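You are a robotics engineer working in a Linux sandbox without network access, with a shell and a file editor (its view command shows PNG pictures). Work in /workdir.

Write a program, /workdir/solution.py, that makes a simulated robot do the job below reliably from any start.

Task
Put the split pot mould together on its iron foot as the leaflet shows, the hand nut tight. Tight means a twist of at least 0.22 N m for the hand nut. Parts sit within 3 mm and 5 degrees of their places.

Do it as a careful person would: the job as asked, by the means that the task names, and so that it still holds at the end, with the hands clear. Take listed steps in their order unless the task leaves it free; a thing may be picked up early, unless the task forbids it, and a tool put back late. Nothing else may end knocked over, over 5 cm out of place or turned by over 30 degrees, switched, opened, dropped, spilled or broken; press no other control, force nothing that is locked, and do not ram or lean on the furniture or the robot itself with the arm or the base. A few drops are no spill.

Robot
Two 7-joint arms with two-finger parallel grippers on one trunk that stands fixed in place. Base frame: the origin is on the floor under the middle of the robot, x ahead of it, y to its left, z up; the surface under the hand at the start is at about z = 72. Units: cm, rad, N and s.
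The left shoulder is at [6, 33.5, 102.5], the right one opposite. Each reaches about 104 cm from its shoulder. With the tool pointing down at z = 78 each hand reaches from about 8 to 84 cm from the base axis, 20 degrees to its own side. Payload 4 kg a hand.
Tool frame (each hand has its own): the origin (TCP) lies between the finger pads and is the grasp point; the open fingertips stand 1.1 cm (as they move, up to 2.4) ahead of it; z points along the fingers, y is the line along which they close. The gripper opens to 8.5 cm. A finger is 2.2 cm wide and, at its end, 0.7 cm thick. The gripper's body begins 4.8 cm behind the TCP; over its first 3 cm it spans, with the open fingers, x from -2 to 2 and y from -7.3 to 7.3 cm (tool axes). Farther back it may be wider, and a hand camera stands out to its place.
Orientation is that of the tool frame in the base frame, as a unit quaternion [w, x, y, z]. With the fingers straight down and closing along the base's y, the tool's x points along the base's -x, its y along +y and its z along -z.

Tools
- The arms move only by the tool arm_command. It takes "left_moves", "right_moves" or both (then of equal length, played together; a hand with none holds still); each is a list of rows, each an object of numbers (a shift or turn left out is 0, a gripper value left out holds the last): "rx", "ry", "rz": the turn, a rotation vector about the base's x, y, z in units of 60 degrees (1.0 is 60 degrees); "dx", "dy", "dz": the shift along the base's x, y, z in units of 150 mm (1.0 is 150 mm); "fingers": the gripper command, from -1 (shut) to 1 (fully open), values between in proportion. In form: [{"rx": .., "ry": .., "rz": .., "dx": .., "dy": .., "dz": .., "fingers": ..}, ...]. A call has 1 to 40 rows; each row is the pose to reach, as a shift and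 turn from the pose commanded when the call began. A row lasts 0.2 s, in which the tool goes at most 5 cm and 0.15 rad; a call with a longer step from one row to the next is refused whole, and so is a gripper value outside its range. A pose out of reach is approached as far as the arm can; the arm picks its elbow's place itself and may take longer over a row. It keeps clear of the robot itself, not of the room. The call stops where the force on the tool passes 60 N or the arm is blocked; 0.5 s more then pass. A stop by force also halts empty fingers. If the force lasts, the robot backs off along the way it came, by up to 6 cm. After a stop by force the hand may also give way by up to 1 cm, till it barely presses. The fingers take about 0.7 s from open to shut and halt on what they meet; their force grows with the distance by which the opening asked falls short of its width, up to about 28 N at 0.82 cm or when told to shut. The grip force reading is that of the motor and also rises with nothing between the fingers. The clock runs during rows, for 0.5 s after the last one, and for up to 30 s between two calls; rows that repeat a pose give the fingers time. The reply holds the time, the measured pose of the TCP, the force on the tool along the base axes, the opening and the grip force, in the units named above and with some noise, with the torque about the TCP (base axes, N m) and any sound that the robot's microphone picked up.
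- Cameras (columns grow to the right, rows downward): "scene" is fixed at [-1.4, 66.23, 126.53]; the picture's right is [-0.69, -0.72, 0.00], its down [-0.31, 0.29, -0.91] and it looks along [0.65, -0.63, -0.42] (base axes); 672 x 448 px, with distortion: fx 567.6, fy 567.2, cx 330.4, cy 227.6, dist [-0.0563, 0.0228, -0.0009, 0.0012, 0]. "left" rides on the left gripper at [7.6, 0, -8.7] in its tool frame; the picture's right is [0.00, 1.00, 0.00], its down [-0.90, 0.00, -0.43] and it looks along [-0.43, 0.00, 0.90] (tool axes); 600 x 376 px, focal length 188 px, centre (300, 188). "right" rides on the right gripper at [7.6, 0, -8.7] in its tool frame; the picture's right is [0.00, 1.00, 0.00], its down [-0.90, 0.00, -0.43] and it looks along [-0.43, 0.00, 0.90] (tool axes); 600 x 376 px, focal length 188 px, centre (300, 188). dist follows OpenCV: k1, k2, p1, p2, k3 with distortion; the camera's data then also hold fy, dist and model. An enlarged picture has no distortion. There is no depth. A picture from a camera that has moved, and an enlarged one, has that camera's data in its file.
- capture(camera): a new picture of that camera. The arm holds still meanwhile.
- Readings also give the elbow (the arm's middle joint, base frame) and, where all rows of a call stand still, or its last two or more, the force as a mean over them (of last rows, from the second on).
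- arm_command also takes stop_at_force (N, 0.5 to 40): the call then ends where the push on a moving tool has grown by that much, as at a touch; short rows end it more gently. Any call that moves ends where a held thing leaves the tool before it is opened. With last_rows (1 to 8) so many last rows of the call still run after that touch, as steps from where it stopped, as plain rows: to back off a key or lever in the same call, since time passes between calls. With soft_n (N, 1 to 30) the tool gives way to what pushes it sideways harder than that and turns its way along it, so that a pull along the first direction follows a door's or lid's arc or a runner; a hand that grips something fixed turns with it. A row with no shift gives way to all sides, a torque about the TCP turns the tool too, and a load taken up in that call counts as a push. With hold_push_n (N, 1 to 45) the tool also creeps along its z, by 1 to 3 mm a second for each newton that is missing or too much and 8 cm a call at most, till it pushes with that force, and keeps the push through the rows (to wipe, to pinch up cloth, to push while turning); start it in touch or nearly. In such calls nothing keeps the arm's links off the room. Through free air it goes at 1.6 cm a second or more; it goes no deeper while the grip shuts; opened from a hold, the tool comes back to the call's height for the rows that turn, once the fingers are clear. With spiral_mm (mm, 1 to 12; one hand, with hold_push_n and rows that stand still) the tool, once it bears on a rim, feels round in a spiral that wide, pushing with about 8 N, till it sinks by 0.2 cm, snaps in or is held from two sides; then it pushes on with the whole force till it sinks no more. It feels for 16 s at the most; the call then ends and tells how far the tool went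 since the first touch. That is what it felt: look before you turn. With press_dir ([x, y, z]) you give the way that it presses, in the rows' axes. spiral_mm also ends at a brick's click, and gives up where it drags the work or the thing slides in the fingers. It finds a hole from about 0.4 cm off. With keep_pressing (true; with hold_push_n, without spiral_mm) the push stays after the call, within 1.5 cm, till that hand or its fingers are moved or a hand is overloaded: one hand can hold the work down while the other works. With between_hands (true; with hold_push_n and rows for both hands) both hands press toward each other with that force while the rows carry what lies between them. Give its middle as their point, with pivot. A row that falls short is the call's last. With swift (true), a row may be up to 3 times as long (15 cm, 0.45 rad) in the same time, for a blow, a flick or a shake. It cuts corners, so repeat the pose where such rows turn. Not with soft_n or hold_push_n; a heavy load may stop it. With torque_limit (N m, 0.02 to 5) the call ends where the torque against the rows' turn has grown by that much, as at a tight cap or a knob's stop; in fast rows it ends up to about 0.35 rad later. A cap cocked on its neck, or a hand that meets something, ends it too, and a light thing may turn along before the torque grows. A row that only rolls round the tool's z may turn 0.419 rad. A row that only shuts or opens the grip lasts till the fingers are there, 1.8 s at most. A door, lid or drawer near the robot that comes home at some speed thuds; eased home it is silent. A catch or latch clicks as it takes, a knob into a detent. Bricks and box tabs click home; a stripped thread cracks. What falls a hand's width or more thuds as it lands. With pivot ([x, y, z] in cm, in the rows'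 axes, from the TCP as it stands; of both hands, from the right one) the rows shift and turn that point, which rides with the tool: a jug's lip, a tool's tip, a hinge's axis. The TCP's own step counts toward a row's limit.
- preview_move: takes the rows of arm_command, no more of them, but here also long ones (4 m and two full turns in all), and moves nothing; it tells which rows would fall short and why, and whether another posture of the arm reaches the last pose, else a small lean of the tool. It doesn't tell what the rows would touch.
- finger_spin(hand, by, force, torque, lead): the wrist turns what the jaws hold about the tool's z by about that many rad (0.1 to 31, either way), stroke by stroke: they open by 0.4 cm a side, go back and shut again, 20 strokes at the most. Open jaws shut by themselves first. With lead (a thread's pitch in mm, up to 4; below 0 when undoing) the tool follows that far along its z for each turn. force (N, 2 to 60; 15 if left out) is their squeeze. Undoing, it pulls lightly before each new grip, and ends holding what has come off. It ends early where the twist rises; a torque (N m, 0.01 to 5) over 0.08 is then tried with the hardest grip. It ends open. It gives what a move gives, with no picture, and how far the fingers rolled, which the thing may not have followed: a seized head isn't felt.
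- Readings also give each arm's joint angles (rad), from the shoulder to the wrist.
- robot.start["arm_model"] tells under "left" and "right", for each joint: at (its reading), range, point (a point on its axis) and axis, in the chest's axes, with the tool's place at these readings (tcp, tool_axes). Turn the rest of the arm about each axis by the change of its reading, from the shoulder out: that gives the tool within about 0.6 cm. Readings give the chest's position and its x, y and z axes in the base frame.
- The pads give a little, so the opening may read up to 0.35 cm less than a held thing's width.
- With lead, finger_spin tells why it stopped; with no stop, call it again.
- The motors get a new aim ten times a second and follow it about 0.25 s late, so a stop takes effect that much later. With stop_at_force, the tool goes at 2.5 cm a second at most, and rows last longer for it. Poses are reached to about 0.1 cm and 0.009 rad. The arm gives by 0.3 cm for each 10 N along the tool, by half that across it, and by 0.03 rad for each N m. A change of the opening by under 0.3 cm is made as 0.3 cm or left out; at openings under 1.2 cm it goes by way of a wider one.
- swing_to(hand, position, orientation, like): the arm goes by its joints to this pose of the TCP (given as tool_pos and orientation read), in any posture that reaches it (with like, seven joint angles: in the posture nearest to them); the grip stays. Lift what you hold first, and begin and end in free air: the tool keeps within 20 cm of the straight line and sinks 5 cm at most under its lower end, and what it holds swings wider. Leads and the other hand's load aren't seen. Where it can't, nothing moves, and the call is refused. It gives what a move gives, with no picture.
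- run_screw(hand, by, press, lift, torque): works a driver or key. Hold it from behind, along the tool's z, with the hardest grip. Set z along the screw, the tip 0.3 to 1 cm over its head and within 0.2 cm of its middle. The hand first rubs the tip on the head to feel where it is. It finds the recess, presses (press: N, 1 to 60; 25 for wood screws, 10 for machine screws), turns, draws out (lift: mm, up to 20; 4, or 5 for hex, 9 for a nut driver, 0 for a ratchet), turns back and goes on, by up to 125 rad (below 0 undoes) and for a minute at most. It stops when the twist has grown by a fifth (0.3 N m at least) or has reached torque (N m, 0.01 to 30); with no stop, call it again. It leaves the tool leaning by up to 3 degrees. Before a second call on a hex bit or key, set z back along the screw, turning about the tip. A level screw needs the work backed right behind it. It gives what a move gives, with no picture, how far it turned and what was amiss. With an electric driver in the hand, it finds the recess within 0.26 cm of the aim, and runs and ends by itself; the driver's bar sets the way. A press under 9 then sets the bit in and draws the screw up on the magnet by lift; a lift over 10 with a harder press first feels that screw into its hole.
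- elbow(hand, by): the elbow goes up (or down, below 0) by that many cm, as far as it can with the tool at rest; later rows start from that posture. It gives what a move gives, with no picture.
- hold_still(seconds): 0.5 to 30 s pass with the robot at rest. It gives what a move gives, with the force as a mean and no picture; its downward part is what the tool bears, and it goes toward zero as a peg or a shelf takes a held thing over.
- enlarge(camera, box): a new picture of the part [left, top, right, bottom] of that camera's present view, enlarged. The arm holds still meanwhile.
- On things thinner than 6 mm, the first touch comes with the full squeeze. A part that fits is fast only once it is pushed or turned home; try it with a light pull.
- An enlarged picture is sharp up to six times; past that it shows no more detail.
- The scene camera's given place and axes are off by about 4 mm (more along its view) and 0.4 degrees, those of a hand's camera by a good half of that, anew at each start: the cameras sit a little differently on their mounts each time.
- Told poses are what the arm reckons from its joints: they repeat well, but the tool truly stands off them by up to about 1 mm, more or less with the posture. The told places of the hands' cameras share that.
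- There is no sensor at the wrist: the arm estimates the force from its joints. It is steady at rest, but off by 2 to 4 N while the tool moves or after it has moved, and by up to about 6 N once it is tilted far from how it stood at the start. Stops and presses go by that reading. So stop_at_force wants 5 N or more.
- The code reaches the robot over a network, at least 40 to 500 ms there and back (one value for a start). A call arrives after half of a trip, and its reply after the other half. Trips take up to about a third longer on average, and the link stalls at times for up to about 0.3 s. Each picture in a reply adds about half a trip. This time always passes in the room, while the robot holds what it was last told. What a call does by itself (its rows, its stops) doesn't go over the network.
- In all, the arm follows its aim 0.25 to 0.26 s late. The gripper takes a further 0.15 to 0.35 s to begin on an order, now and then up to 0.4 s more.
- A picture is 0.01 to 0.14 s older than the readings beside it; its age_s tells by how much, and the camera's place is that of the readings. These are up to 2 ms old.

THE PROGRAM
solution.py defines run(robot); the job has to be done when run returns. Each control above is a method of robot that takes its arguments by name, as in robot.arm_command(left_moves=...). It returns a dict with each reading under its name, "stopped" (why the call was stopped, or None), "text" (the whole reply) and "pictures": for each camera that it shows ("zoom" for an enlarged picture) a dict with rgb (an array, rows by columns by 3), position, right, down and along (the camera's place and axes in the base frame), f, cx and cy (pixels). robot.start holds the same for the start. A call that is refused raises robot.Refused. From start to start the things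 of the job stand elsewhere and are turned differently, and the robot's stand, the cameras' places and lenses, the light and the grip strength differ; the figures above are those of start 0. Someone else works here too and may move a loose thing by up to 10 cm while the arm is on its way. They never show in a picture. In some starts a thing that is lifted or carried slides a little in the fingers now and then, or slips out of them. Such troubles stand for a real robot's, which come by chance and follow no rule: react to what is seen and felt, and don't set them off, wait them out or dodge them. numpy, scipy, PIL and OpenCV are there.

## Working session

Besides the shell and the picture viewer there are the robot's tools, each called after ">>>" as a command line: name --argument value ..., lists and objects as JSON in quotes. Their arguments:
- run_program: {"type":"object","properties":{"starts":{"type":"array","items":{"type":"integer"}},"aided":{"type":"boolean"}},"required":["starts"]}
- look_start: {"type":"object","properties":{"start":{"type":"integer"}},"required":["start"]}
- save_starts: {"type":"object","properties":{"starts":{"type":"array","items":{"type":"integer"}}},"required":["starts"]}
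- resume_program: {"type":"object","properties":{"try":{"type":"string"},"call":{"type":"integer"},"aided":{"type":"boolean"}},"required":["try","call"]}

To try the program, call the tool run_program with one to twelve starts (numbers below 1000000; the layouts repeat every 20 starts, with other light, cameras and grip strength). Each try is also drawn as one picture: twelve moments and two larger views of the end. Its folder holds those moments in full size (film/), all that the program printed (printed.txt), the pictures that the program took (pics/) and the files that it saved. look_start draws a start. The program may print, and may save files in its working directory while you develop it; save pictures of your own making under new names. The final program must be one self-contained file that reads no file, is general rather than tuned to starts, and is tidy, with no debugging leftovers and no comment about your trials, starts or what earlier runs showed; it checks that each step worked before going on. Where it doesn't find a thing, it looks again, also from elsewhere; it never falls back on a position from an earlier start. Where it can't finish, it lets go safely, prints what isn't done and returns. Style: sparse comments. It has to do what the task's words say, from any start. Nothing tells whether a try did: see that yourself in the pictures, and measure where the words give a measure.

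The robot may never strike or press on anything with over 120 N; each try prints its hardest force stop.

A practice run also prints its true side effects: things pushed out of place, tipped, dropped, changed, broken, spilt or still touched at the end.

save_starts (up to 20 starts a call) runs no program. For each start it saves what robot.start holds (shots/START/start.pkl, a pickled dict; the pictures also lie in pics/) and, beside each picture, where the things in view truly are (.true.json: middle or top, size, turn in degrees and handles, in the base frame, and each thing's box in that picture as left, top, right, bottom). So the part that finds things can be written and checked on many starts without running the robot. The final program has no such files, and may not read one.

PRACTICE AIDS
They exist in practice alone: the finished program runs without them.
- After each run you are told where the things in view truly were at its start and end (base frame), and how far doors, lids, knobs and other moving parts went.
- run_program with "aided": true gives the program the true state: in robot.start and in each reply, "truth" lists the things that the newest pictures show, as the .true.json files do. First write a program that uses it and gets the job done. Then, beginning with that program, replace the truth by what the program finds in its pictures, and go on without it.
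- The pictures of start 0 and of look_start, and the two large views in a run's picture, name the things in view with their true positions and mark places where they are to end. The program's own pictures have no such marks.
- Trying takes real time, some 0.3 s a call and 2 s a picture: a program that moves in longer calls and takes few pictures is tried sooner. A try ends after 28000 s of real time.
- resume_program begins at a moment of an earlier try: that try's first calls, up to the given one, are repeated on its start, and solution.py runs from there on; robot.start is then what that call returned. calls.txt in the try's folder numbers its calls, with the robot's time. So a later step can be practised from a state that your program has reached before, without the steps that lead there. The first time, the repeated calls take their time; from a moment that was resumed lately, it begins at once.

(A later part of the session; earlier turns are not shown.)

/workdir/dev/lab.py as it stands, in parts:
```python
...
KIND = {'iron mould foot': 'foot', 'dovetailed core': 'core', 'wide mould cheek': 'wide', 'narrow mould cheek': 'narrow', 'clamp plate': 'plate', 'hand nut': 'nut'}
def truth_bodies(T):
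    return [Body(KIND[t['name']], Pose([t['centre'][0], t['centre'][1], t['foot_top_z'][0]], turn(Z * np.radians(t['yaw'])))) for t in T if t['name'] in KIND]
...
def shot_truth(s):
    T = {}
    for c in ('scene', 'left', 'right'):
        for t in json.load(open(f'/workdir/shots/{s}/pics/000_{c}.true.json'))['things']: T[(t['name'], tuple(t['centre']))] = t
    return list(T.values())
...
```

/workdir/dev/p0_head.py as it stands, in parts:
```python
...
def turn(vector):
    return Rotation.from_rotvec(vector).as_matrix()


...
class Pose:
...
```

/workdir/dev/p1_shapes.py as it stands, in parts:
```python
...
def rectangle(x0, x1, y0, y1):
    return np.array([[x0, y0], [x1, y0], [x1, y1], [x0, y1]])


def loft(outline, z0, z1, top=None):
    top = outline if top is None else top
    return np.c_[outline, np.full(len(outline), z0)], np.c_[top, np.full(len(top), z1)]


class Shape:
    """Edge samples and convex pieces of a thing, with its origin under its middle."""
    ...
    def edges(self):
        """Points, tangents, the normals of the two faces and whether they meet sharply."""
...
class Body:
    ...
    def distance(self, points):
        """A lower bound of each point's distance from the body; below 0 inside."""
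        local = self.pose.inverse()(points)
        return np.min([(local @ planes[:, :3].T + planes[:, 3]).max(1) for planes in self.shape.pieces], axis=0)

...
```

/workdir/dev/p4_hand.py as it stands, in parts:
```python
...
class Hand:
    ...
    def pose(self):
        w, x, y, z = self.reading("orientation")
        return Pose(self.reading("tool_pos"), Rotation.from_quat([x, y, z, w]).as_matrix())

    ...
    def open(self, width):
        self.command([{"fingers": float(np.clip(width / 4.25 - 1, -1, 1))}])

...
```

```bash
cd /workdir; cat dev/p2_vision.py dev/p3_find.py
```

```text
# ---------------------------------------------------------------- vision

def told_camera(picture):
    return Pose(picture["position"], turn(turn_vector(np.c_[picture["right"], picture["down"], picture["along"]])))


class View:
    """A picture with its camera. mount is the camera's shared correction: shift and turn in its own axes."""

    def __init__(self, picture, mount, gripper=None):
        self.rgb = picture["rgb"]
        self.height, self.width = self.rgb.shape[:2]
        self.f = picture["f"]
        self.centre = np.array([picture["cx"], picture["cy"]]) - 0.5
        self.told = told_camera(picture)
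        self.mount, self.gripper = mount, gripper
        self.own = np.zeros(6)
        self.tone = np.log(self.rgb.astype(np.float32) + 16)
        self._fields = {}
        self.likeness = None

    @property
    def camera(self):
        fix = self.mount + self.own
        return self.told @ Pose(fix[:3], turn(fix[3:]))

    def project(self, points):
        local = self.camera.inverse()(points)
        return self.centre + self.f * local[..., :2] / np.maximum(local[..., 2:], 0.1)

    def scale(self, point):
        return self.f / max(self.camera.inverse()(point)[2], 0.1)

    def inside(self, uv, margin=2):
        return ((uv > margin) & (uv < np.array([self.width, self.height]) - 1 - margin)).all(-1)

    def unblocked(self, points, bodies=()):
        eye = self.camera.p
        free = self.inside(self.project(points))
        for body in bodies:
            free[free] &= ~body.hides(points[free], eye)
        if self.gripper is not None:
            free[free] &= ~self.gripper.hides(points[free], eye + unit(points[free].mean(0) - eye) * 2 if free.any() else eye)
        return free

    def visible_edges(self, body, others=(), stride=1):
        """Indices of the body's edge samples that this view shows."""
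        P, _, A, B, sharp = body.shape.edges()
        sight = unit(body.pose.inverse()(self.camera.p) - P)
        a, b = (A * sight).sum(1), (B * sight).sum(1)
        index = np.flatnonzero(np.where(sharp, np.maximum(a, b) > 0.02, a * b < 0))[::stride]
        lifted = body.pose(P[index] + 0.03 * unit(A[index] + B[index]))
        return index[self.unblocked(lifted, [body, *others])]

    def normals(self, points, tangents):
        along = self.project(points + 0.01 * tangents) - self.project(points)
        return unit(along)[:, ::-1] * [1, -1], np.linalg.norm(along, axis=1) / 0.01

    def edge_field(self, blur):
        """Edge direction as a doubled angle, its size saturating with the contrast."""
        blur = max(0.7, round(blur * 2) / 2)
        if blur not in self._fields:
            tone = cv2.GaussianBlur(self.tone, (0, 0), 0.5 + blur * 0.4)
            gx, gy = cv2.Sobel(tone, cv2.CV_32F, 1, 0) / 8, cv2.Sobel(tone, cv2.CV_32F, 0, 1) / 8
            weights = np.array([[0.6, 0.6, 0.6], [2, -2, 0], [0.8, 0.8, -1.6]], np.float32).T
            gx, gy = gx @ weights, gy @ weights
            field = np.dstack([(gx * gx - gy * gy).sum(2), 2 * (gx * gy).sum(2)])
            energy = (gx * gx + gy * gy).sum(2, keepdims=True)
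            field /= energy + 6 * np.median(energy) + 1e-6
            self._fields[blur] = cv2.GaussianBlur(field, (0, 0), blur * 0.7)
        return self._fields[blur]

    def match(self, uv, normals, reach):
        """Offset along each normal to the likeliest edge, and that edge's strength."""
        step = max(0.5, reach / 12)
        count = int(np.ceil(reach / step)) + 1
        offsets = np.arange(-count, count + 1) * step
        image = cv2.GaussianBlur(self.tone, (0, 0), max(0.6, step))
        profile = 0
        for shift in (-1.5, 0, 1.5):
            at = (uv + shift * max(step, 1) * normals[:, ::-1] * [1, -1])[:, None] + offsets[:, None] * normals[:, None]
            profile = profile + cv2.remap(image, at.astype(np.float32), None, cv2.INTER_LINEAR, borderMode=cv2.BORDER_REPLICATE)
        slope = np.gradient(profile / 3, axis=1) / step * max(step, 1)
        grey = slope.mean(2, keepdims=True)
        size = np.sqrt(grey[..., 0] ** 2 + 3 * ((slope - grey) ** 2).sum(2))
        before, here, after = size[:, :-2], size[:, 1:-1], size[:, 2:]
        worth = (here > before) * (here >= after) * np.sqrt(here) * np.exp(-(offsets[1:-1] / reach) ** 2)
        rows, best = np.arange(len(uv)), worth.argmax(1)
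        before, here, after = before[rows, best], here[rows, best], after[rows, best]
        fine = np.clip(0.5 * (after - before) / np.maximum(2 * here - before - after, 1e-6), -0.5, 0.5)
        return offsets[1:-1][best] + fine * step, (worth[rows, best] > 0) * here ** 2 / (here ** 2 + 0.025 ** 2)


def search(body, views, axis, angles, reach, step, others=()):
    """The best of the poses turned about the axis and shifted across it, with its score."""
    P, T = body.shape.edges()[:2]
    across = unit(np.cross(axis, Y if abs(axis[1]) < 0.7 else X))
    ticks = np.arange(-round(reach / step), round(reach / step) + 1) * step
    shifts = (ticks[:, None, None] * across + ticks[None, :, None] * np.cross(axis, across)).reshape(-1, 3)
    best, best_score = body, -1.0
    for angle in angles:
        trial = body.at(body.pose.turned(axis * angle, body.middle))
        total, count = np.zeros(len(shifts)), 0
        for view in views:
            index = view.visible_edges(trial, others, stride=3)
            if len(index) < 10:
                continue
            points = trial.pose(P[index])
            normals, stretch = view.normals(points, T[index] @ trial.pose.R.T)
            weight = np.minimum(stretch / view.scale(body.middle), 1)
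            doubled = np.c_[normals[:, 0] ** 2 - normals[:, 1] ** 2, 2 * normals[:, 0] * normals[:, 1]]
            uv = view.project(points[None] + shifts[:, None]).astype(np.float32)
            field = cv2.remap(view.edge_field(0.6 * step * view.scale(body.middle)), uv, None, cv2.INTER_LINEAR)
            total += field.reshape(len(shifts), -1) @ (doubled * weight[:, None]).ravel()
            count += weight.sum()
        score = total / (count + 10)
        if score.max() > best_score:
            best, best_score = trial.at(trial.pose + shifts[score.argmax()]), score.max()
    return best, best_score


RESTING = np.array([3, 3, 1e-3, 1e-4, 1e-4, 1])
STANDING = np.array([3, 3, 0.3, 0.02, 0.02, 1])
LOOSE = np.array([3, 3, 3, 1, 1, 1])
MOUNT_SPREAD = np.array([0.2, 0.2, 0.2, 0.004, 0.004, 0.004])
POSTURE_SPREAD = np.array([0.025, 0.025, 0.025, 0.0006, 0.0006, 0.0006])


def fit(body, views, spread=RESTING, others=(), reaches=(0.3, 0.2, 0.12, 0.08, 0.06), calibrate=False):
    """Draws the body's edges onto those of the pictures. Returns it with the share of its edges found.

    With calibrate, the mount of the views' camera is estimated too.
    """
    P, T = body.shape.edges()[:2]
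    spreads = [spread] + ([MOUNT_SPREAD] + [POSTURE_SPREAD] * len(views) if calibrate else [])
    prior = 1 / np.concatenate(spreads) ** 2
    moved = np.zeros(6)
    support = 0.0
    for reach in reaches:
        matches = []
        for number, view in enumerate(views):
            index = view.visible_edges(body, others)
            if len(index) < 10:
                continue
            points = body.pose(P[index])
            uv = view.project(points)
            normals, stretch = view.normals(points, T[index] @ body.pose.R.T)
            scale = view.scale(body.middle)
            offset, strength = view.match(uv, normals, max(reach * scale, 1.5))
            matches.append((number, view, P[index], uv + offset[:, None] * normals, normals,
                            strength, np.minimum(stretch / scale, 1), scale))
        if not matches:
            return body, 0.0
        for _ in range(3):
            state = np.concatenate([moved] + ([views[0].mount] + [view.own for view in views] if calibrate else []))
            H, g = np.diag(prior), prior * state
            found = expected = 0.0
            for number, view, local, seen, normals, strength, share, scale in matches:
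                points, camera = body.pose(local), view.camera
                q = camera.inverse()(points)
                miss = ((view.project(points) - seen) * normals).sum(1)
                pull = view.f / q[:, 2:] * np.c_[normals, -(normals * q[:, :2]).sum(1) / q[:, 2]]
                world = pull @ camera.R.T
                J = np.zeros((len(miss), len(prior)))
                J[:, :6] = np.c_[world, np.cross(points - body.middle, world)]
                if calibrate:
                    J[:, 6:12] = J[:, 12 + 6 * number:18 + 6 * number] = -np.c_[pull, np.cross(q, pull)]
                weight = strength * share / (1 + (miss / max(0.35 * reach * scale, 0.6)) ** 2) ** 2
                H += J.T @ (J * weight[:, None]) / 4
                g += J.T @ (miss * weight) / 4
                found += (share * (strength > 0.3) * (np.abs(miss) < max(0.05 * scale, 1.0))).sum()
                expected += share.sum()
            change = -np.linalg.solve(H, g)
            moved += change[:6]
            body = body.at(body.pose.turned(change[3:6], body.middle) + change[:3])
            if calibrate:
                views[0].mount += change[6:12]
                for number, view in enumerate(views):
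                    view.own += change[12 + 6 * number:18 + 6 * number]
            support = found / (expected + 5)
    return body, support


# Brightness, red over green and yellow over blue, against the bench's own: mean and spread.
COLOURS = {
    "bench": ((-0.06, 0.0, 0.01), (0.2, 0.03, 0.05)),
    "foot": ((-0.45, -0.35, -0.11), (0.25, 0.08, 0.05)),
    "core": ((-0.75, 0.24, 0.31), (0.45, 0.06, 0.1)),
    "narrow": ((-0.95, 0.13, 0.1), (0.35, 0.045, 0.06)),
    "wide": ((-0.15, 0.11, 0.31), (0.32, 0.05, 0.085)),
    "plate": ((0.0, -0.07, -0.11), (0.28, 0.03, 0.04)),
    "nut": ((-0.9, -0.07, -0.12), (0.25, 0.035, 0.05)),
}
# Height, inner and outer radius of a ring that lies inside the part however it rests, and a radius outside it.
PROBES = {"foot": (1.2, 5.0, 5.9, 6.6), "core": (2.5, 0, 1.8, 4.2), "narrow": (2.0, 0, 1.3, 4.0),
          "wide": (2.0, 0, 1.5, 5.0), "plate": (0.5, 0, 2.8, 4.0), "nut": (1.2, 0, 1.3, 2.4)}
CELL = 0.4
BENCH_X, BENCH_Y = np.arange(22, 88, CELL), np.arange(-52, 56, CELL)


def sample(image, uv):
    return cv2.remap(image, uv.astype(np.float32), None, cv2.INTER_LINEAR)


def bench_grid(z, stride=1):
    return np.dstack(np.broadcast_arrays(BENCH_X[::stride, None], BENCH_Y[None, ::stride], z))


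def likeness(view, table):
    """For each kind of part, a map of how much each pixel looks like it."""
    if view.likeness is None:
        grid = bench_grid(table, 3).reshape(-1, 3)
        grid = grid[(grid[:, 0] > 38) & (grid[:, 0] < 68)]
        tone = cv2.GaussianBlur(view.tone, (0, 0), 0.8)
        seen = view.project(grid[view.unblocked(grid)])
        bench = np.median(sample(tone, seen[None])[0] if len(seen) > 20 else tone.reshape(-1, 3), axis=0)
        colour = (tone - bench) @ np.array([[1 / 3, 1 / 3, 1 / 3], [1, -1, 0], [0.5, 0.5, -1]], np.float32).T
        odds = {kind: np.exp(-0.5 * (((colour - np.float32(mean)) / np.float32(spread)) ** 2).sum(2))
                for kind, (mean, spread) in COLOURS.items()}
        total = sum(odds.values()) + 0.01
        view.likeness = {kind: value / total for kind, value in odds.items()}
    return view.likeness


def ring_mean(image, inner, outer):
    ticks = np.arange(-round(outer / CELL), round(outer / CELL) + 1) * CELL
    radius = np.hypot(ticks[:, None], ticks[None])
    ring = ((radius >= inner) & (radius <= outer)).astype(np.float32)
    return cv2.filter2D(image, -1, ring / ring.sum())


def colour_peaks(kind, views, table, known=()):
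    """Places on the bench where the views agree on the part's colour, best first."""
    height, inner, outer, beyond = PROBES[kind]
    grid, coarse = bench_grid(table + height), bench_grid(table + height, 3)
    total, seen = np.zeros((2, *grid.shape[:2]), np.float32)
    for view in views:
        free = view.unblocked(coarse.reshape(-1, 3), known).reshape(coarse.shape[:2])
        free = np.kron(free, np.ones((3, 3)))[:len(BENCH_X), :len(BENCH_Y)]
        total += free * sample(likeness(view, table)[kind], view.project(grid))
        seen += free
    agreed = (total / (seen + 0.3)) ** 2
    score = ring_mean(agreed, inner, outer) - ring_mean(agreed, beyond, beyond + 1.2)
    peaks = []
    while len(peaks) < 14 and score.max() > 0.05:
        point = grid.reshape(-1, 3)[score.argmax()]
        peaks.append(np.array([point[0], point[1], table]))
        score[np.linalg.norm(grid - point, axis=2) < outer + 1.8] = 0
    return peaks


def colour_share(body, views, table, others=()):
    corners = body.shape.corners[::max(1, len(body.shape.corners) // 40)]
    points = body.pose(body.shape.middle + 0.7 * (corners - body.shape.middle))
    points = points[body.distance(points) < 0.3]
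    values = [sample(likeness(view, table)[body.kind], view.project(points)[None])[0][view.unblocked(points, others)]
              for view in views]
    values = np.concatenate(values)
    return float(values.mean()) if len(values) else 0.0


def resting(kind, R, place):
    """The part lying in this orientation on the bench, its middle over the place."""
    shape = SHAPES[kind]
    return Body(kind, Pose(place - flat(R @ shape.middle) - Z * (shape.corners @ R[2]).min(), R))


def match_at(kind, R, place, views, others, reach):
    """The best fit of a part that rests in this way near the place: the body and its score."""
    period = 2 * np.pi / (SYMMETRY[kind] if abs(R[2, 2]) > 0.99 else 1)
    body, _ = search(resting(kind, R, place), views, Z, np.arange(0, period - 0.01, 0.17), reach, 0.3, others)
    body, _ = fit(body, views, RESTING, others, reaches=(0.5, 0.3))
    return search(body, views, Z, [0], 0.4, 0.2, others)


def find(kind, views, table, known, count=1):
    """Up to count standing parts of this kind that are clear of the known bodies."""
    found = []
    for place in colour_peaks(kind, views, table, known):
        if any(body.distance(place[None] + Z * PROBES[kind][0])[0] < 0.3 for body in known + [b for _, b in found]):
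            continue
        body, score = match_at(kind, np.eye(3), place, views, known, 3.6 if kind == "wide" else 1.8)
        score *= np.sqrt(colour_share(body, views, table, known))
        if DEBUG: print('     cand', kind, place.round(1), body.pose.p.round(1), round(score, 2))
        if score > 0.25:
            found.append((score, body))
        if sum(score > 0.42 for score, _ in found) >= count:
            break
    chosen = []
    for _, body in sorted(found, key=lambda entry: -entry[0]):
        if all(length(flat(body.middle - other.middle)) > 2.8 for other in chosen + known):
            chosen.append(body)
    return chosen[:count]


def find_leaflet(views, table):
    tiles = [Body("leaflet", Pose([x, y, table])) for x in (56, 68, 80) for y in range(-24, 40, 12)]
    body, score = max((search(tile, views, Z, np.arange(-0.36, 0.37, 0.06), 7, 0.7) for tile in tiles), key=lambda entry: entry[1])
    body, score = search(fit(body, views, RESTING, reaches=(1, 0.6))[0], views, Z, [0], 0.7, 0.7)
    if DEBUG: print('     leaflet', round(score, 2))
    return body if score > 0.15 else None


DEBUG = False
```

```bash
cd /workdir; cat dev/p4_hand.py dev/lab.py dev/mont.py dev/base0.py dev/e3.py; cat /tmp/t5.py
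```

```text
# ---------------------------------------------------------------- arms

class Trouble(Exception):
    """A step went wrong in a way that a new look and a new try may mend."""


class Hand:
    """One arm with its gripper and camera."""

    def __init__(self, robot, name, readings):
        self.robot, self.name, self.readings = robot, name, readings
        self.side = 1 if name == "left" else -1
        model, picture = robot.start["arm_model"][name], robot.start["pictures"][name]
        shoulder, elbow, wrist = np.array(model["point"])[1::2]
        self.shoulder = shoulder + robot.start["chest position"]
        self.span = length(elbow - shoulder) + length(wrist - elbow)
        self.wrist_back = length(model["tcp"] - wrist)
        tool = Pose(self.pose.p, turn(turn_vector(np.array(model["tool_axes"]).T)))
        self.lens = tool.inverse() @ told_camera(picture)
        self.mount = np.zeros(6)
        self.lens_f, self.frame = picture["f"], np.array(picture["rgb"].shape[1::-1], float)
        self.calibrated = False
        self.load = None
        self._shapes = {}

    def reading(self, key):
        return self.readings[f"{self.name}_{key}"]

    @property
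    def pose(self):
        w, x, y, z = self.reading("orientation")
        return Pose(self.reading("tool_pos"), Rotation.from_quat([x, y, z, w]).as_matrix())

    @property
    def width(self):
        return self.reading("width")

    @property
    def held(self):
        return self.load.at(self.pose @ self.load.pose)

    def gripper(self, pose, width):
        key = round(float(np.clip(width, 0, 8.5)), 1)
        if key not in self._shapes:
            self._shapes[key] = gripper_shape(key)
        return Body("gripper", pose, self._shapes[key])

    def slack(self, pose):
        """How many cm of its span the arm has to spare at this pose."""
        distance = length(pose.p - self.wrist_back * pose.R[:, 2] - self.shoulder)
        return min(self.span - distance, distance - 25)

    def wind(self, pose):
        """About where the last joint stands at this pose; it can't pass half a turn."""
        outward = heading(pose.p - self.shoulder)
        return wrap(2.75 - self.side * (heading(-pose.R[:, 0]) - outward) - 0.02 * (72 - length(flat(pose.p - self.shoulder))) * 0 + WIND)

    def path(self, stops, start=None, step=3.5):
        """Poses a row apart through the stops, rolling the way that keeps the last joint off its end."""
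        here = start or self.pose
        joint = self.wind(here)
        if start is None:
            actual = self.reading("joint angles")[6]
            joint = actual + wrap(joint - actual)
        poses = []
        for stop in stops:
            roll = wrap(heading(stop.R[:, 1]) - heading(here.R[:, 1]))
            swing = self.side * (heading(stop.p - self.shoulder) - heading(here.p - self.shoulder))
            ends = joint - self.side * roll + swing
            if abs(ends) > np.pi + (0.5 if abs(roll) < 0.5 else 0):
                roll += self.side * np.sign(ends) * 2 * np.pi
            joint += swing - self.side * roll
            rest = turn_vector(here.R.T @ turn(-Z * roll) @ stop.R)
            count = int(max(length(stop.p - here.p) / step, (abs(roll) + length(rest)) / 0.14)) + 1
            poses += [Pose(here.p + t * (stop.p - here.p), turn(Z * roll * t) @ here.R @ turn(rest * t))
                      for t in np.arange(1, count + 1) / count]
            here = stop
        return poses

    def call(self, control, **arguments):
        reply = getattr(self.robot, control)(**arguments)
        self.readings.update(reply)
        LOG(control, self, arguments, reply)
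        return reply

    def command(self, rows, **options):
        return self.call("arm_command", **{f"{self.name}_moves": rows}, **options)

    def follow(self, poses, settle=0, **options):
        """Plays the poses as rows. Returns why the arm was stopped, or None."""
        while poses:
            here, rows = self.pose, []
            for pose in poses[:40 - settle]:
                rotation = turn_vector(pose.R @ here.R.T)
                if length(rotation) > 2.9:
                    break
                rows.append(dict(zip(("dx", "dy", "dz", "rx", "ry", "rz"),
                                     map(float, [*(pose.p - here.p) / 15, *rotation / (np.pi / 3)]))))
            poses = poses[len(rows):]
            stopped = self.command(rows + rows[-1:] * (0 if poses else settle), **options)["stopped"]
            if stopped:
                return stopped
            if poses:
                poses = self.path(poses[:1]) + poses[1:]
        return None

    def move(self, *stops, step=3.5, settle=1, **options):
        return self.follow(self.path(stops, step=step), settle, **options)

    def servo(self, goal, tolerance=0.025):
        for _ in range(4):
            if length(goal.p - self.pose.p) < tolerance and length(turn_vector(goal.R @ self.pose.R.T)) < 0.004:
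                break
            stopped = self.move(goal, settle=2)
            if stopped:
                raise Trouble(f"the {self.name} arm was stopped: {stopped}")

    def open(self, width):
        self.command([{"fingers": float(np.clip(width / 4.25 - 1, -1, 1))}])

    def picture(self, box):
        picture = self.robot.enlarge(camera=self.name, box=[float(v) for v in box])["pictures"]["zoom"]
        camera = told_camera(picture)
        # The camera is tied to the told TCP, so that pictures and moves share one frame.
        tool = Pose(self.pose.p, camera.R @ self.lens.R.T)
        view = View(dict(picture, position=tool(self.lens.p)), self.mount, self.gripper(tool, self.width))
        LOG("view", self, view, None)
        return view

    def look(self, points, margin=1.0):
        """A picture enlarged to show the points with a margin of so many cm."""
        local = (self.pose @ self.lens).inverse()(points)
        depth = np.maximum(local[:, 2:], 3)
        uv, pad = self.frame / 2 + self.lens_f * local[:, :2] / depth, margin * self.lens_f / depth
        low, high = (uv - pad).min(0), (uv + pad).max(0)
        half = self.frame / 2 * np.clip(((high - low) / self.frame).max(), 1 / 6, 1)
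        centre = np.clip((low + high) / 2, half, self.frame - half)
        return self.picture([*(centre - half), *(centre + half)])


import sys, pickle, glob, time, os
sys.path.insert(0, '/workdir/dev')
from mont import mont
for f in sorted(glob.glob('/workdir/dev/p[0-9]_*.py')):
    exec(compile(open(f).read(), f, 'exec'))
KIND = {'iron mould foot': 'foot', 'dovetailed core': 'core', 'wide mould cheek': 'wide', 'narrow mould cheek': 'narrow', 'clamp plate': 'plate', 'hand nut': 'nut'}
def truth_bodies(T):
    return [Body(KIND[t['name']], Pose([t['centre'][0], t['centre'][1], t['foot_top_z'][0]], turn(Z * np.radians(t['yaw'])))) for t in T if t['name'] in KIND]
def mkview(e, mount=None):
    g = Body('gripper', Pose(*e['pose']), gripper_shape(e.get('width', 8.5))) if e.get('pose') is not None else None
    return View(e['pic'], np.zeros(6) if mount is None else mount, g)
def draw(view, bodies, others=(), k=1):
    im = cv2.resize(view.rgb[..., ::-1].copy(), None, fx=k, fy=k, interpolation=cv2.INTER_CUBIC)
    for b in bodies:
        idx = view.visible_edges(b, [o for o in list(bodies) + list(others) if o is not b])
        for u, v in (view.project(b.pose(b.shape.edges()[0][idx])) + .5) * k - .5:
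            cv2.circle(im, (int(round(u * 16)), int(round(v * 16))), 12, (0, 0, 255), -1, cv2.LINE_AA, 4)
    return im
def show(b): return f"{b.kind} {b.pose.p.round(3)} yaw {np.degrees(heading(b.pose.R[:,0])):.2f} lean {np.degrees(b.lean):.2f}"
import json
def shot_truth(s):
    T = {}
    for c in ('scene', 'left', 'right'):
        for t in json.load(open(f'/workdir/shots/{s}/pics/000_{c}.true.json'))['things']: T[(t['name'], tuple(t['centre']))] = t
    return list(T.values())
def shot_views(s):
    st = pickle.load(open(f'/workdir/shots/{s}/start.pkl', 'rb'))
    return [mkview(dict(pic=st['pictures'][h], pose=(st[h + '_tool_pos'], DOWN))) for h in ('left', 'right')], st
np.set_printoptions(suppress=True, linewidth=200)
import sys, cv2, numpy as np
def mont(ims, cols, out):
    h = max(i.shape[0] for i in ims); w = max(i.shape[1] for i in ims)
    ims = [cv2.copyMakeBorder(i, 0, h - i.shape[0], 0, w - i.shape[1], cv2.BORDER_CONSTANT) for i in ims]
    while len(ims) % cols: ims.append(np.zeros_like(ims[0]))
    cv2.imwrite(out, np.vstack([np.hstack(ims[i:i + cols]) for i in range(0, len(ims), cols)]))
if __name__ == '__main__':
    mont([cv2.imread(f) for f in sys.argv[3:]], int(sys.argv[2]), sys.argv[1])
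import numpy as np, pickle, time
from scipy.spatial.transform import Rotation as Rot
DOWN = np.diag([-1., 1., -1.])
def rz(a):
    c, s = np.cos(a), np.sin(a)
    return np.array([[c, -s, 0], [s, c, 0], [0, 0, 1.]])
class Bot:
    def __init__(s, robot):
        s.r = robot; s.last = dict(robot.start); s.log = []
    def upd(s, rep):
        s.last.update({k: v for k, v in rep.items()}); return rep
    def pose(s, h):
        w, x, y, z = s.last[h + '_orientation']
        return np.array(s.last[h + '_tool_pos'], float), Rot.from_quat([x, y, z, w]).as_matrix()
    def move(s, h, p, R=None, fingers=None, step=4.0, astep=0.13, **kw):
        p0, R0 = s.pose(h)
        d = np.array(p, float) - p0
        rv = Rot.from_matrix(R @ R0.T).as_rotvec() if R is not None else np.zeros(3)
        n = max(1, int(np.ceil(max(np.linalg.norm(d) / step, np.linalg.norm(rv) / astep))))
        rows = []
        for i in range(1, n + 1):
            t = i / n
            row = dict(zip(('dx', 'dy', 'dz'), map(float, d * t / 15)))
            row.update(zip(('rx', 'ry', 'rz'), map(float, rv * t / (np.pi / 3))))
            if fingers is not None: row['fingers'] = fingers
            rows.append(row)
        return s.upd(s.r.arm_command(**{h + '_moves': rows}, **kw))
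    def cam(s, h):
        p, R = s.pose(h)
        a = np.radians(25.6)
        return p + R @ [7.6, 0, -8.7], np.array([R @ [0, 1, 0], R @ [-np.cos(a), 0, -np.sin(a)], R @ [-np.sin(a), 0, np.cos(a)]])
    def zoom(s, h, P, z=4.0, tag=''):
        c, M = s.cam(h)
        q = M @ (np.array(P) - c)
        u, v = 300 + 188.4 * q[0] / q[2], 188 + 188.4 * q[1] / q[2]
        w, hh = 300 / z, 188 / z
        u = np.clip(u, w, 600 - w); v = np.clip(v, hh, 376 - hh)
        rep = s.r.enlarge(camera=h, box=[float(u - w), float(v - hh), float(u + w), float(v + hh)])
        pic = rep['pictures']['zoom']
        s.log.append(dict(pic=pic, hand=h, pose=s.pose(h), tag=tag, q=s.last[h + '_joint angles']))
        return pic
def run(robot):
    b = Bot(robot)
    T = robot.start['truth']
    out = dict(truth=T, survey=[], cal=[], start={k: v for k, v in robot.start.items() if k != 'pictures'}, pics={k: {a: c for a, c in v.items() if a != 'rgb'} for k, v in robot.start['pictures'].items()})
    def shot(h, box):
        rep = robot.enlarge(camera=h, box=box)
        for t in rep['truth']:
            if not any(t['name'] == u['name'] and t['centre'] == u['centre'] for u in T): T.append(t)
        return dict(pic=rep['pictures']['zoom'], hand=h, pose=b.pose(h) if h != 'scene' else None, width=8.5)
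    for h, P in (('left', [46, 28, 104]), ('right', [46, -20, 104]), ('left', [58, 12, 104]), ('left', None), ('right', [58, -6, 104]), ('right', None)):
        if P is None:
            b.move(h, [32, 40 if h == 'left' else -40, 106], rz(.5 if h == 'left' else -.5) @ DOWN); continue
        b.move(h, P, DOWN)
        out['survey'].append(shot(h, [108, 0, 492, 240.64]))
    out['scene'] = shot('scene', [0, 0, 672, 448])
    foot = np.array(T[0]['centre']); assert T[0]['name'].startswith('iron')
    h = 'left' if foot[1] > -3 else 'right'; sg = 1 if h == 'left' else -1
    b.move(h, [foot[0] - 5, foot[1], 102], DOWN)
    for yaw, off, z, tilt in ((0, 7.6, 102, 0), (0, 0, 92, 0), (90, 7.6, 90, 0), (180, 7.6, 90, 0), (180, 2, 92, 20), (180, 7.6, 102, 0)):
        R = rz(sg * np.radians(yaw)) @ DOWN @ Rot.from_rotvec([0, np.radians(tilt), 0]).as_matrix()
        P = foot - off * (rz(sg * np.radians(yaw)) @ DOWN)[:, 0]; P[2] = z
        b.move(h, P, R)
        b.move(h, P, R)
        print(P, b.last[h + '_tool_pos'], b.last[h + '_joint angles'])
        b.zoom(h, foot - [0, 0, 2], 2.6 if z < 100 else 3.6)
        b.log[-1]['width'] = 8.5
    out['cal'] = b.log
    pickle.dump(out, open('log.pkl', 'wb'))
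exec(open('/workdir/dev/lab.py').read())
def test(s,vs,T,scene=None):
    t0=time.time(); B=truth_bodies(T); out=[]
    lf=find_leaflet(vs+([scene] if scene else []),72); t1=time.time()
    tl=[t for t in T if t['name']=='leaflet']
    if tl and lf:
        R=turn(Z*np.radians(tl[0]['yaw']+90)); p=np.array([*tl[0]['centre'][:2],72])-R[:,0]*9.65
        out.append(f'leaf {length(lf.pose.p-p):.1f}')
    else: out.append(f'leaf? {lf and lf.pose.p.round(1)}')
    known=[lf] if lf else []
    for kind,n in (('foot',1),('core',1),('narrow',2),('wide',2),('plate',1),('nut',1)):
        F=find(kind,vs,72,known,n); known+=F
        for b in B:
            if b.kind!=kind: continue
            if not F: out.append(f'{kind} MISSING'); continue
            f=min(F,key=lambda f:length(f.pose.p-b.pose.p))
            e=length(f.pose.p-b.pose.p); a=np.degrees(wrap(heading(f.pose.R[:,0])-heading(b.pose.R[:,0]),2*np.pi/SYMMETRY[kind]))
            bad=e>1 or (abs(a)>10 and kind not in('foot','nut'))
            out.append(f'{kind[:2]} {e:.1f}/{a:.0f}'+(' BAD' if bad else ''))
    print(s,*out,f'{t1-t0:.1f}s {time.time()-t1:.1f}s',sep=' | ',flush=True)
if __name__=='__main__':
  for s in (20,21,22,23):
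    D = pickle.load(open(f'/workdir/runs/005_start{s}/log.pkl','rb'))
    test(s,[mkview(e) for e in D['survey']],D['truth'][:8]+[t for t in D['truth'] if t['name']=='leaflet'],mkview(D['scene']))
  for s in range(0,20):
    vs,st=shot_views(s); test(s,vs,shot_truth(s),View(st['pictures']['scene'],np.zeros(6)))
```

View /workdir/start0/pics/000_scene.png

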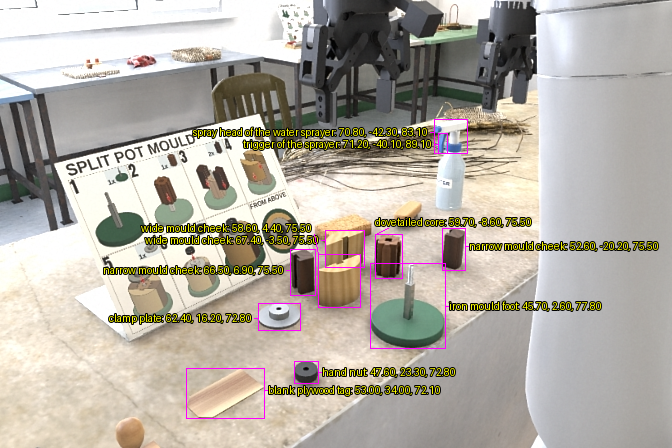

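```bash
cd /workdir; ls runs/002_start0 runs/002_start0/pics runs/005_start20 pics start0/pics; cat runs/005_start20/calls.txt | head -30; python -c "
import pickle,json
st=pickle.load(open('shots/0/start.pkl','rb'))
print([k for k in st]); print(st['arm_model']['left']); print(st['text'][:1500])
print(json.dumps(json.load(open('shots/0/pics/000_left.true.json')))[:2500])
"
```

```text
pics:

runs/002_start0:
calls.txt
film
film.png
pics
printed.txt
solution.py

runs/002_start0/pics:
000_left.json
000_left.png
000_right.json
000_right.png
000_scene.json
000_scene.png
001_zoom.json
001_zoom.png
002_zoom.json
002_zoom.png
003_zoom.json
003_zoom.png
004_zoom.json
004_zoom.png
005_zoom.json
005_zoom.png
006_zoom.json
006_zoom.png
007_zoom.json
007_zoom.png
008_zoom.json
008_zoom.png
009_zoom.json
009_zoom.png

runs/005_start20:
calls.txt
film
film.png
log.pkl
pics
printed.txt
solution.py

start0/pics:
000_left.json
000_left.png
000_right.json
000_right.png
000_scene.json
000_scene.png
1 1.9 s arm_command
2 2.0 s enlarge
3 3.0 s arm_command
4 3.1 s enlarge
5 5.5 s arm_command
6 5.6 s enlarge
7 8.2 s arm_command
8 9.8 s arm_command
9 9.9 s enlarge
10 13.5 s arm_command
11 13.6 s enlarge
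12 16.2 s arm_command
13 17.8 s arm_command
14 19.3 s arm_command
15 19.4 s enlarge
16 21.0 s arm_command
17 21.7 s arm_command
18 21.8 s enlarge
19 25.1 s arm_command
20 25.8 s arm_command
21 25.9 s enlarge
22 29.1 s arm_command
23 29.9 s arm_command
24 30.0 s enlarge
25 31.3 s arm_command
26 32.2 s arm_command
27 32.3 s enlarge
28 33.6 s arm_command
29 34.4 s arm_command
30 34.4 s enlarge
['stopped', 'text', 'time', 'left_tool_pos', 'left_orientation', 'left_contact_force', 'left_moment', 'left_width', 'left_finger_force', 'left_joint angles', 'left_elbow', 'right_tool_pos', 'right_orientation', 'right_contact_force', 'right_moment', 'right_width', 'right_finger_force', 'right_joint angles', 'right_elbow', 'chest position', 'chest axes', 'pictures', 'arm_model']
{'at': [-0.01606, 0.16371, -0.429, 1.46485, 0.06842, 1.52472, 2.73057], 'range': [[-3.05433, 3.05433], [-2.19911, 2.19911], [-3.05433, 3.05433], [0.03491, 2.53073], [-3.05433, 3.05433], [-2.04204, 2.04204], [-3.05433, 3.05433]], 'point': [[6.0, 33.0, -12.84], [5.99, 33.54, 0.0], [9.41, 34.23, 20.76], [12.58, 33.7, 41.56], [31.42, 24.8, 40.71], [41.12, 20.56, 40.25], [41.16, 20.53, 23.51]], 'axis': [[0.0, 0.0, -1.0], [-0.016, 0.9999, 0.0], [0.1629, 0.0026, 0.9866], [0.3957, 0.9159, -0.0678], [0.916, -0.399, -0.0429], [0.3994, 0.9168, 0.0006], [0.0032, -0.0008, -1.0]], 'slides': [False, False, False, False, False, False, False], 'tcp': [41.21, 20.52, 9.3], 'tool_axes': [[-1.0, -0.0002, -0.0032], [-0.0002, 1.0, -0.0008], [0.0032, -0.0008, -1.0]]}
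time: 0.0
left_tool_pos: [41.21, 20.53, 111.78]
left_orientation: [0.002, 0.0, 1.0, 0.0]
left_contact_force: [0.0, 0.0, 0.0]
left_moment: [0.0, 0.0, 0.0]
left_width: 8.52
left_finger_force: 0.1
left_joint angles: [-0.016, 0.164, -0.429, 1.464, 0.068, 1.525, 2.73]
left_elbow: [12.61, 33.72, 144.0]
right_tool_pos: [43.27, -15.6, 106.81]
right_orientation: [0.001, 0.0, 1.0, 0.0]
right_contact_force: [0.0, 0.0, 0.0]
right_moment: [0.0, 0.0, 0.0]
right_width: 8.52
right_finger_force: 0.0
right_joint angles: [-0.103, 0.328, -0.75, 1.485, 0.223, 1.415, 2.487]
right_elbow: [18.99, -35.09, 142.49]
chest position: [0.01, -0.01, 102.47]
chest axes: [[1.0, 0.0, 0.0], [0.0, 1.0, 0.0], [0.0, 0.0, 1.0]]
{"time_s": 0.0, "things": [{"name": "iron mould foot", "centre": [45.7, 2.6, 77.8], "size": [12.0, 12.0, 11.6], "yaw": 6.0, "tilt": 0, "foot_top_z": [72.0, 83.6], "box": [205, 126, 254, 174]}, {"name": "dovetailed core", "centre": [59.7, -8.6, 75.5], "size": [4.8, 4.8, 7.0], "yaw": -58.0, "tilt": 0, "foot_top_z": [72.0, 79.0], "box": [177, 190, 209, 218]}, {"name": "wide mould cheek", "centre": [67.4, -3.5, 75.5], "size": [3.2, 9.3, 7.0], "yaw": -5.0, "tilt": 0, "foot_top_z": [72.0, 79.0], "box": [195, 214, 237, 232]}, {"name": "wide mould cheek", "centre": [58.6, 4.4, 75.5], "size": [3.2, 9.3, 7.0], "yaw": 174.0, "tilt": 0, "foot_top_z": [72.0, 79.0], "box": [219, 189, 260, 213]}, {"name": "narrow mould cheek", "centre": [66.5, 6.9, 75.5], "size": [3.2, 3.6, 7.0], "yaw": -104.0, "tilt": 0, "foot_top_z": [72.0, 79.0], "box": [244, 212, 262, 237]}, {"name": "narrow mould cheek", "centre": [52.6, -20.2, 75.5], "size": [3.2, 3.6, 7.0], "yaw": -167.0, "tilt": 0, "foot_top_z": [72.0, 79.0], "box": [122, 169, 161, 192]}, {"name": "clamp plate", "centre": [62.4, 16.2, 72.8], "size": [7.2, 7.2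, 1.7], "yaw": -11.0, "tilt": 0, "foot_top_z": [72.0, 73.7], "box": [273, 195, 298, 216]}, {"name": "hand nut", "centre": [47.6, 23.3, 72.8], "size": [3.4, 3.4, 1.7], "yaw": 43.0, "tilt": 0, "foot_top_z": [72.0, 73.7], "box": [304, 151, 318, 165]}, {"name": "trigger of the sprayer", "centre": [71.2, -40.1, 89.1], "handles": [[71.3, -39.5, 88.6]], "moves": "turns", "axis": [-0.98, 0.17, 0.0], "pivot": [71.1, -40.6, 91.6], "now": -0.0, "shut_open": [0.0, 20.0], "box": [28, 265, 58, 283]}, {"name": "spray head of the water sprayer", "centre": [70.8, -42.3, 83.1], "size": [9.0, 3.6, 20.6], "yaw": -100.0, "tilt": 0, "foot_top_z": [72.8, 93.4], "box": [0, 258, 47, 294]}, {"name": "blank plywood tag", "centre": [53.0, 34.0, 72.1], "size": [10.0, 5.6, 0.2], "yaw": -90.0, "tilt": 0, "foot_top_z": [72.0, 72.2], "box": [330, 166, 368, 185]}]}
```

```bash
cd /workdir; python dev/mont.py /tmp/m.png 2 runs/002_start0/pics/00[1-6]_zoom.png; python -c "
import cv2; print(cv2.imread('/tmp/m.png').shape)"; ls runs/003_start17/pics | wc -l
```

```text
(1344, 1344, 3)
54
```

View /tmp/m.png

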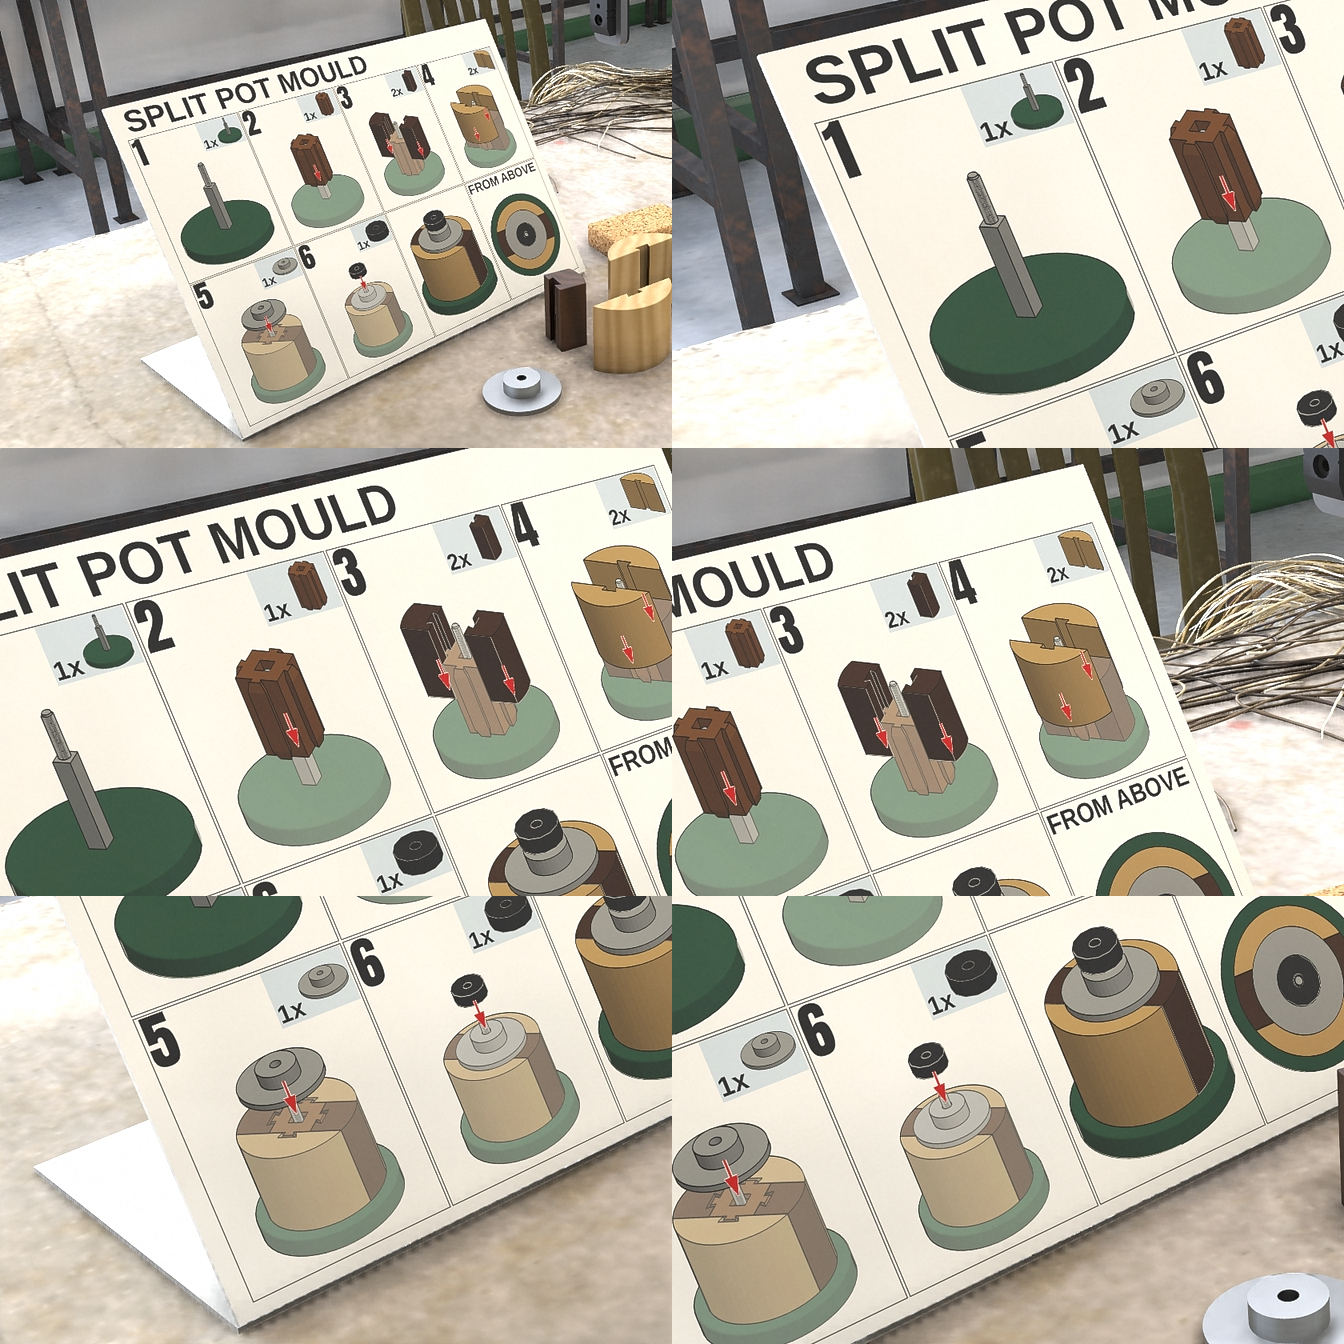

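```bash
cd /workdir; cat > /tmp/t6.py <<'EOF'
exec(open('/workdir/dev/lab.py').read())
for s in range(20):
    T=shot_truth(s); B=truth_bodies(T); out=[]
    for t in T:
        if t['name'] in KIND or 'size' not in t or t['name']=='leaflet': continue
        sx,sy,sz=t['size']; 
        box=Body('x',Pose([*t['centre'][:2],72],turn(Z*np.radians(t['yaw']))),Shape([loft(rectangle(-sx/2,sx/2,-sy/2,sy/2),0,30)]))
        d,k=min((box.distance(b.pose.p[None]+Z)[0],b.kind) for b in B)
        if d<14: out.append(f"{t['name'][:14]}(top {t['foot_top_z'][1]-72:.1f}) {k} {d:.1f}")
    dd=min((b.distance(a.pose(a.shape.edges()[0])).min(),a.kind,b.kind) for a in B for b in B if a is not b)
    print(s,len(B),'closest parts %.1f %s %s'%dd,'|',*out,sep=' | ')
EOF
python /tmp/t6.py
```

```text
0 | 8 | closest parts 2.4 wide core | | | blank plywood (top 0.2) nut 5.7
1 | 8 | closest parts 2.5 narrow core | | | blank plywood (top 0.2) wide 3.8
2 | 8 | closest parts 1.7 narrow core | | | blank plywood (top 0.2) wide 5.2 | sanding block(top 3.0) narrow 6.9 | small bristle (top 3.4) narrow 12.8 | rubber stamp(top 7.8) nut 8.5
3 | 8 | closest parts 2.2 plate wide | | | blank plywood (top 0.2) wide 8.5
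4 | 8 | closest parts 1.9 narrow core | | | blank plywood (top 0.2) wide 4.8
5 | 8 | closest parts 2.6 foot wide | | | blank plywood (top 0.2) nut 5.4 | rubber stamp(top 7.8) nut 13.9 | sanding block(top 3.0) narrow 5.6 | small bristle (top 3.4) narrow 9.9
6 | 8 | closest parts 4.7 narrow core | | | blank plywood (top 0.2) nut 4.2 | rubber stamp(top 7.8) wide 12.3
7 | 8 | closest parts 3.4 nut core | | | blank plywood (top 0.2) wide 5.6 | small bristle (top 3.4) foot 9.7 | sanding block(top 3.0) foot 8.5
8 | 8 | closest parts 2.7 narrow narrow | | | sanding block(top 3.0) wide 13.2 | blank plywood (top 0.2) wide 6.6
9 | 8 | closest parts 2.2 narrow narrow | | | small bristle (top 3.4) narrow 12.8 | blank plywood (top 0.2) nut 6.0
10 | 8 | closest parts 2.0 plate core | | | blank plywood (top 0.2) nut 5.6
11 | 8 | closest parts 1.9 wide wide | | | blank plywood (top 0.2) wide 7.6
12 | 8 | closest parts 3.6 foot core | | | blank plywood (top 0.2) wide 6.2 | small bristle (top 3.4) narrow 8.5 | sanding block(top 3.0) narrow 9.7
13 | 8 | closest parts 2.8 plate wide | | | sanding block(top 3.0) core 7.9 | blank plywood (top 0.2) wide 6.8 | small bristle (top 3.4) narrow 11.7
14 | 8 | closest parts 2.0 foot core | | | blank plywood (top 0.2) nut 6.5 | sanding block(top 3.0) narrow 6.6
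15 | 8 | closest parts 1.6 plate wide | | | blank plywood (top 0.2) wide 5.9 | sanding block(top 3.0) narrow 4.0 | small bristle (top 3.4) narrow 6.4
16 | 8 | closest parts 2.3 wide narrow | | | blank plywood (top 0.2) wide 3.9
17 | 8 | closest parts 4.1 foot plate | | | spray head of (top 21.4) narrow 13.5 | blank plywood (top 0.2) nut 6.5 | small bristle (top 3.4) narrow 8.6
18 | 8 | closest parts 2.8 wide core | | | sanding block(top 3.0) narrow 12.5 | blank plywood (top 0.2) wide 5.5
19 | 8 | closest parts 2.8 narrow narrow | | | sanding block(top 3.0) core 13.6 | blank plywood (top 0.2) nut 4.3
```

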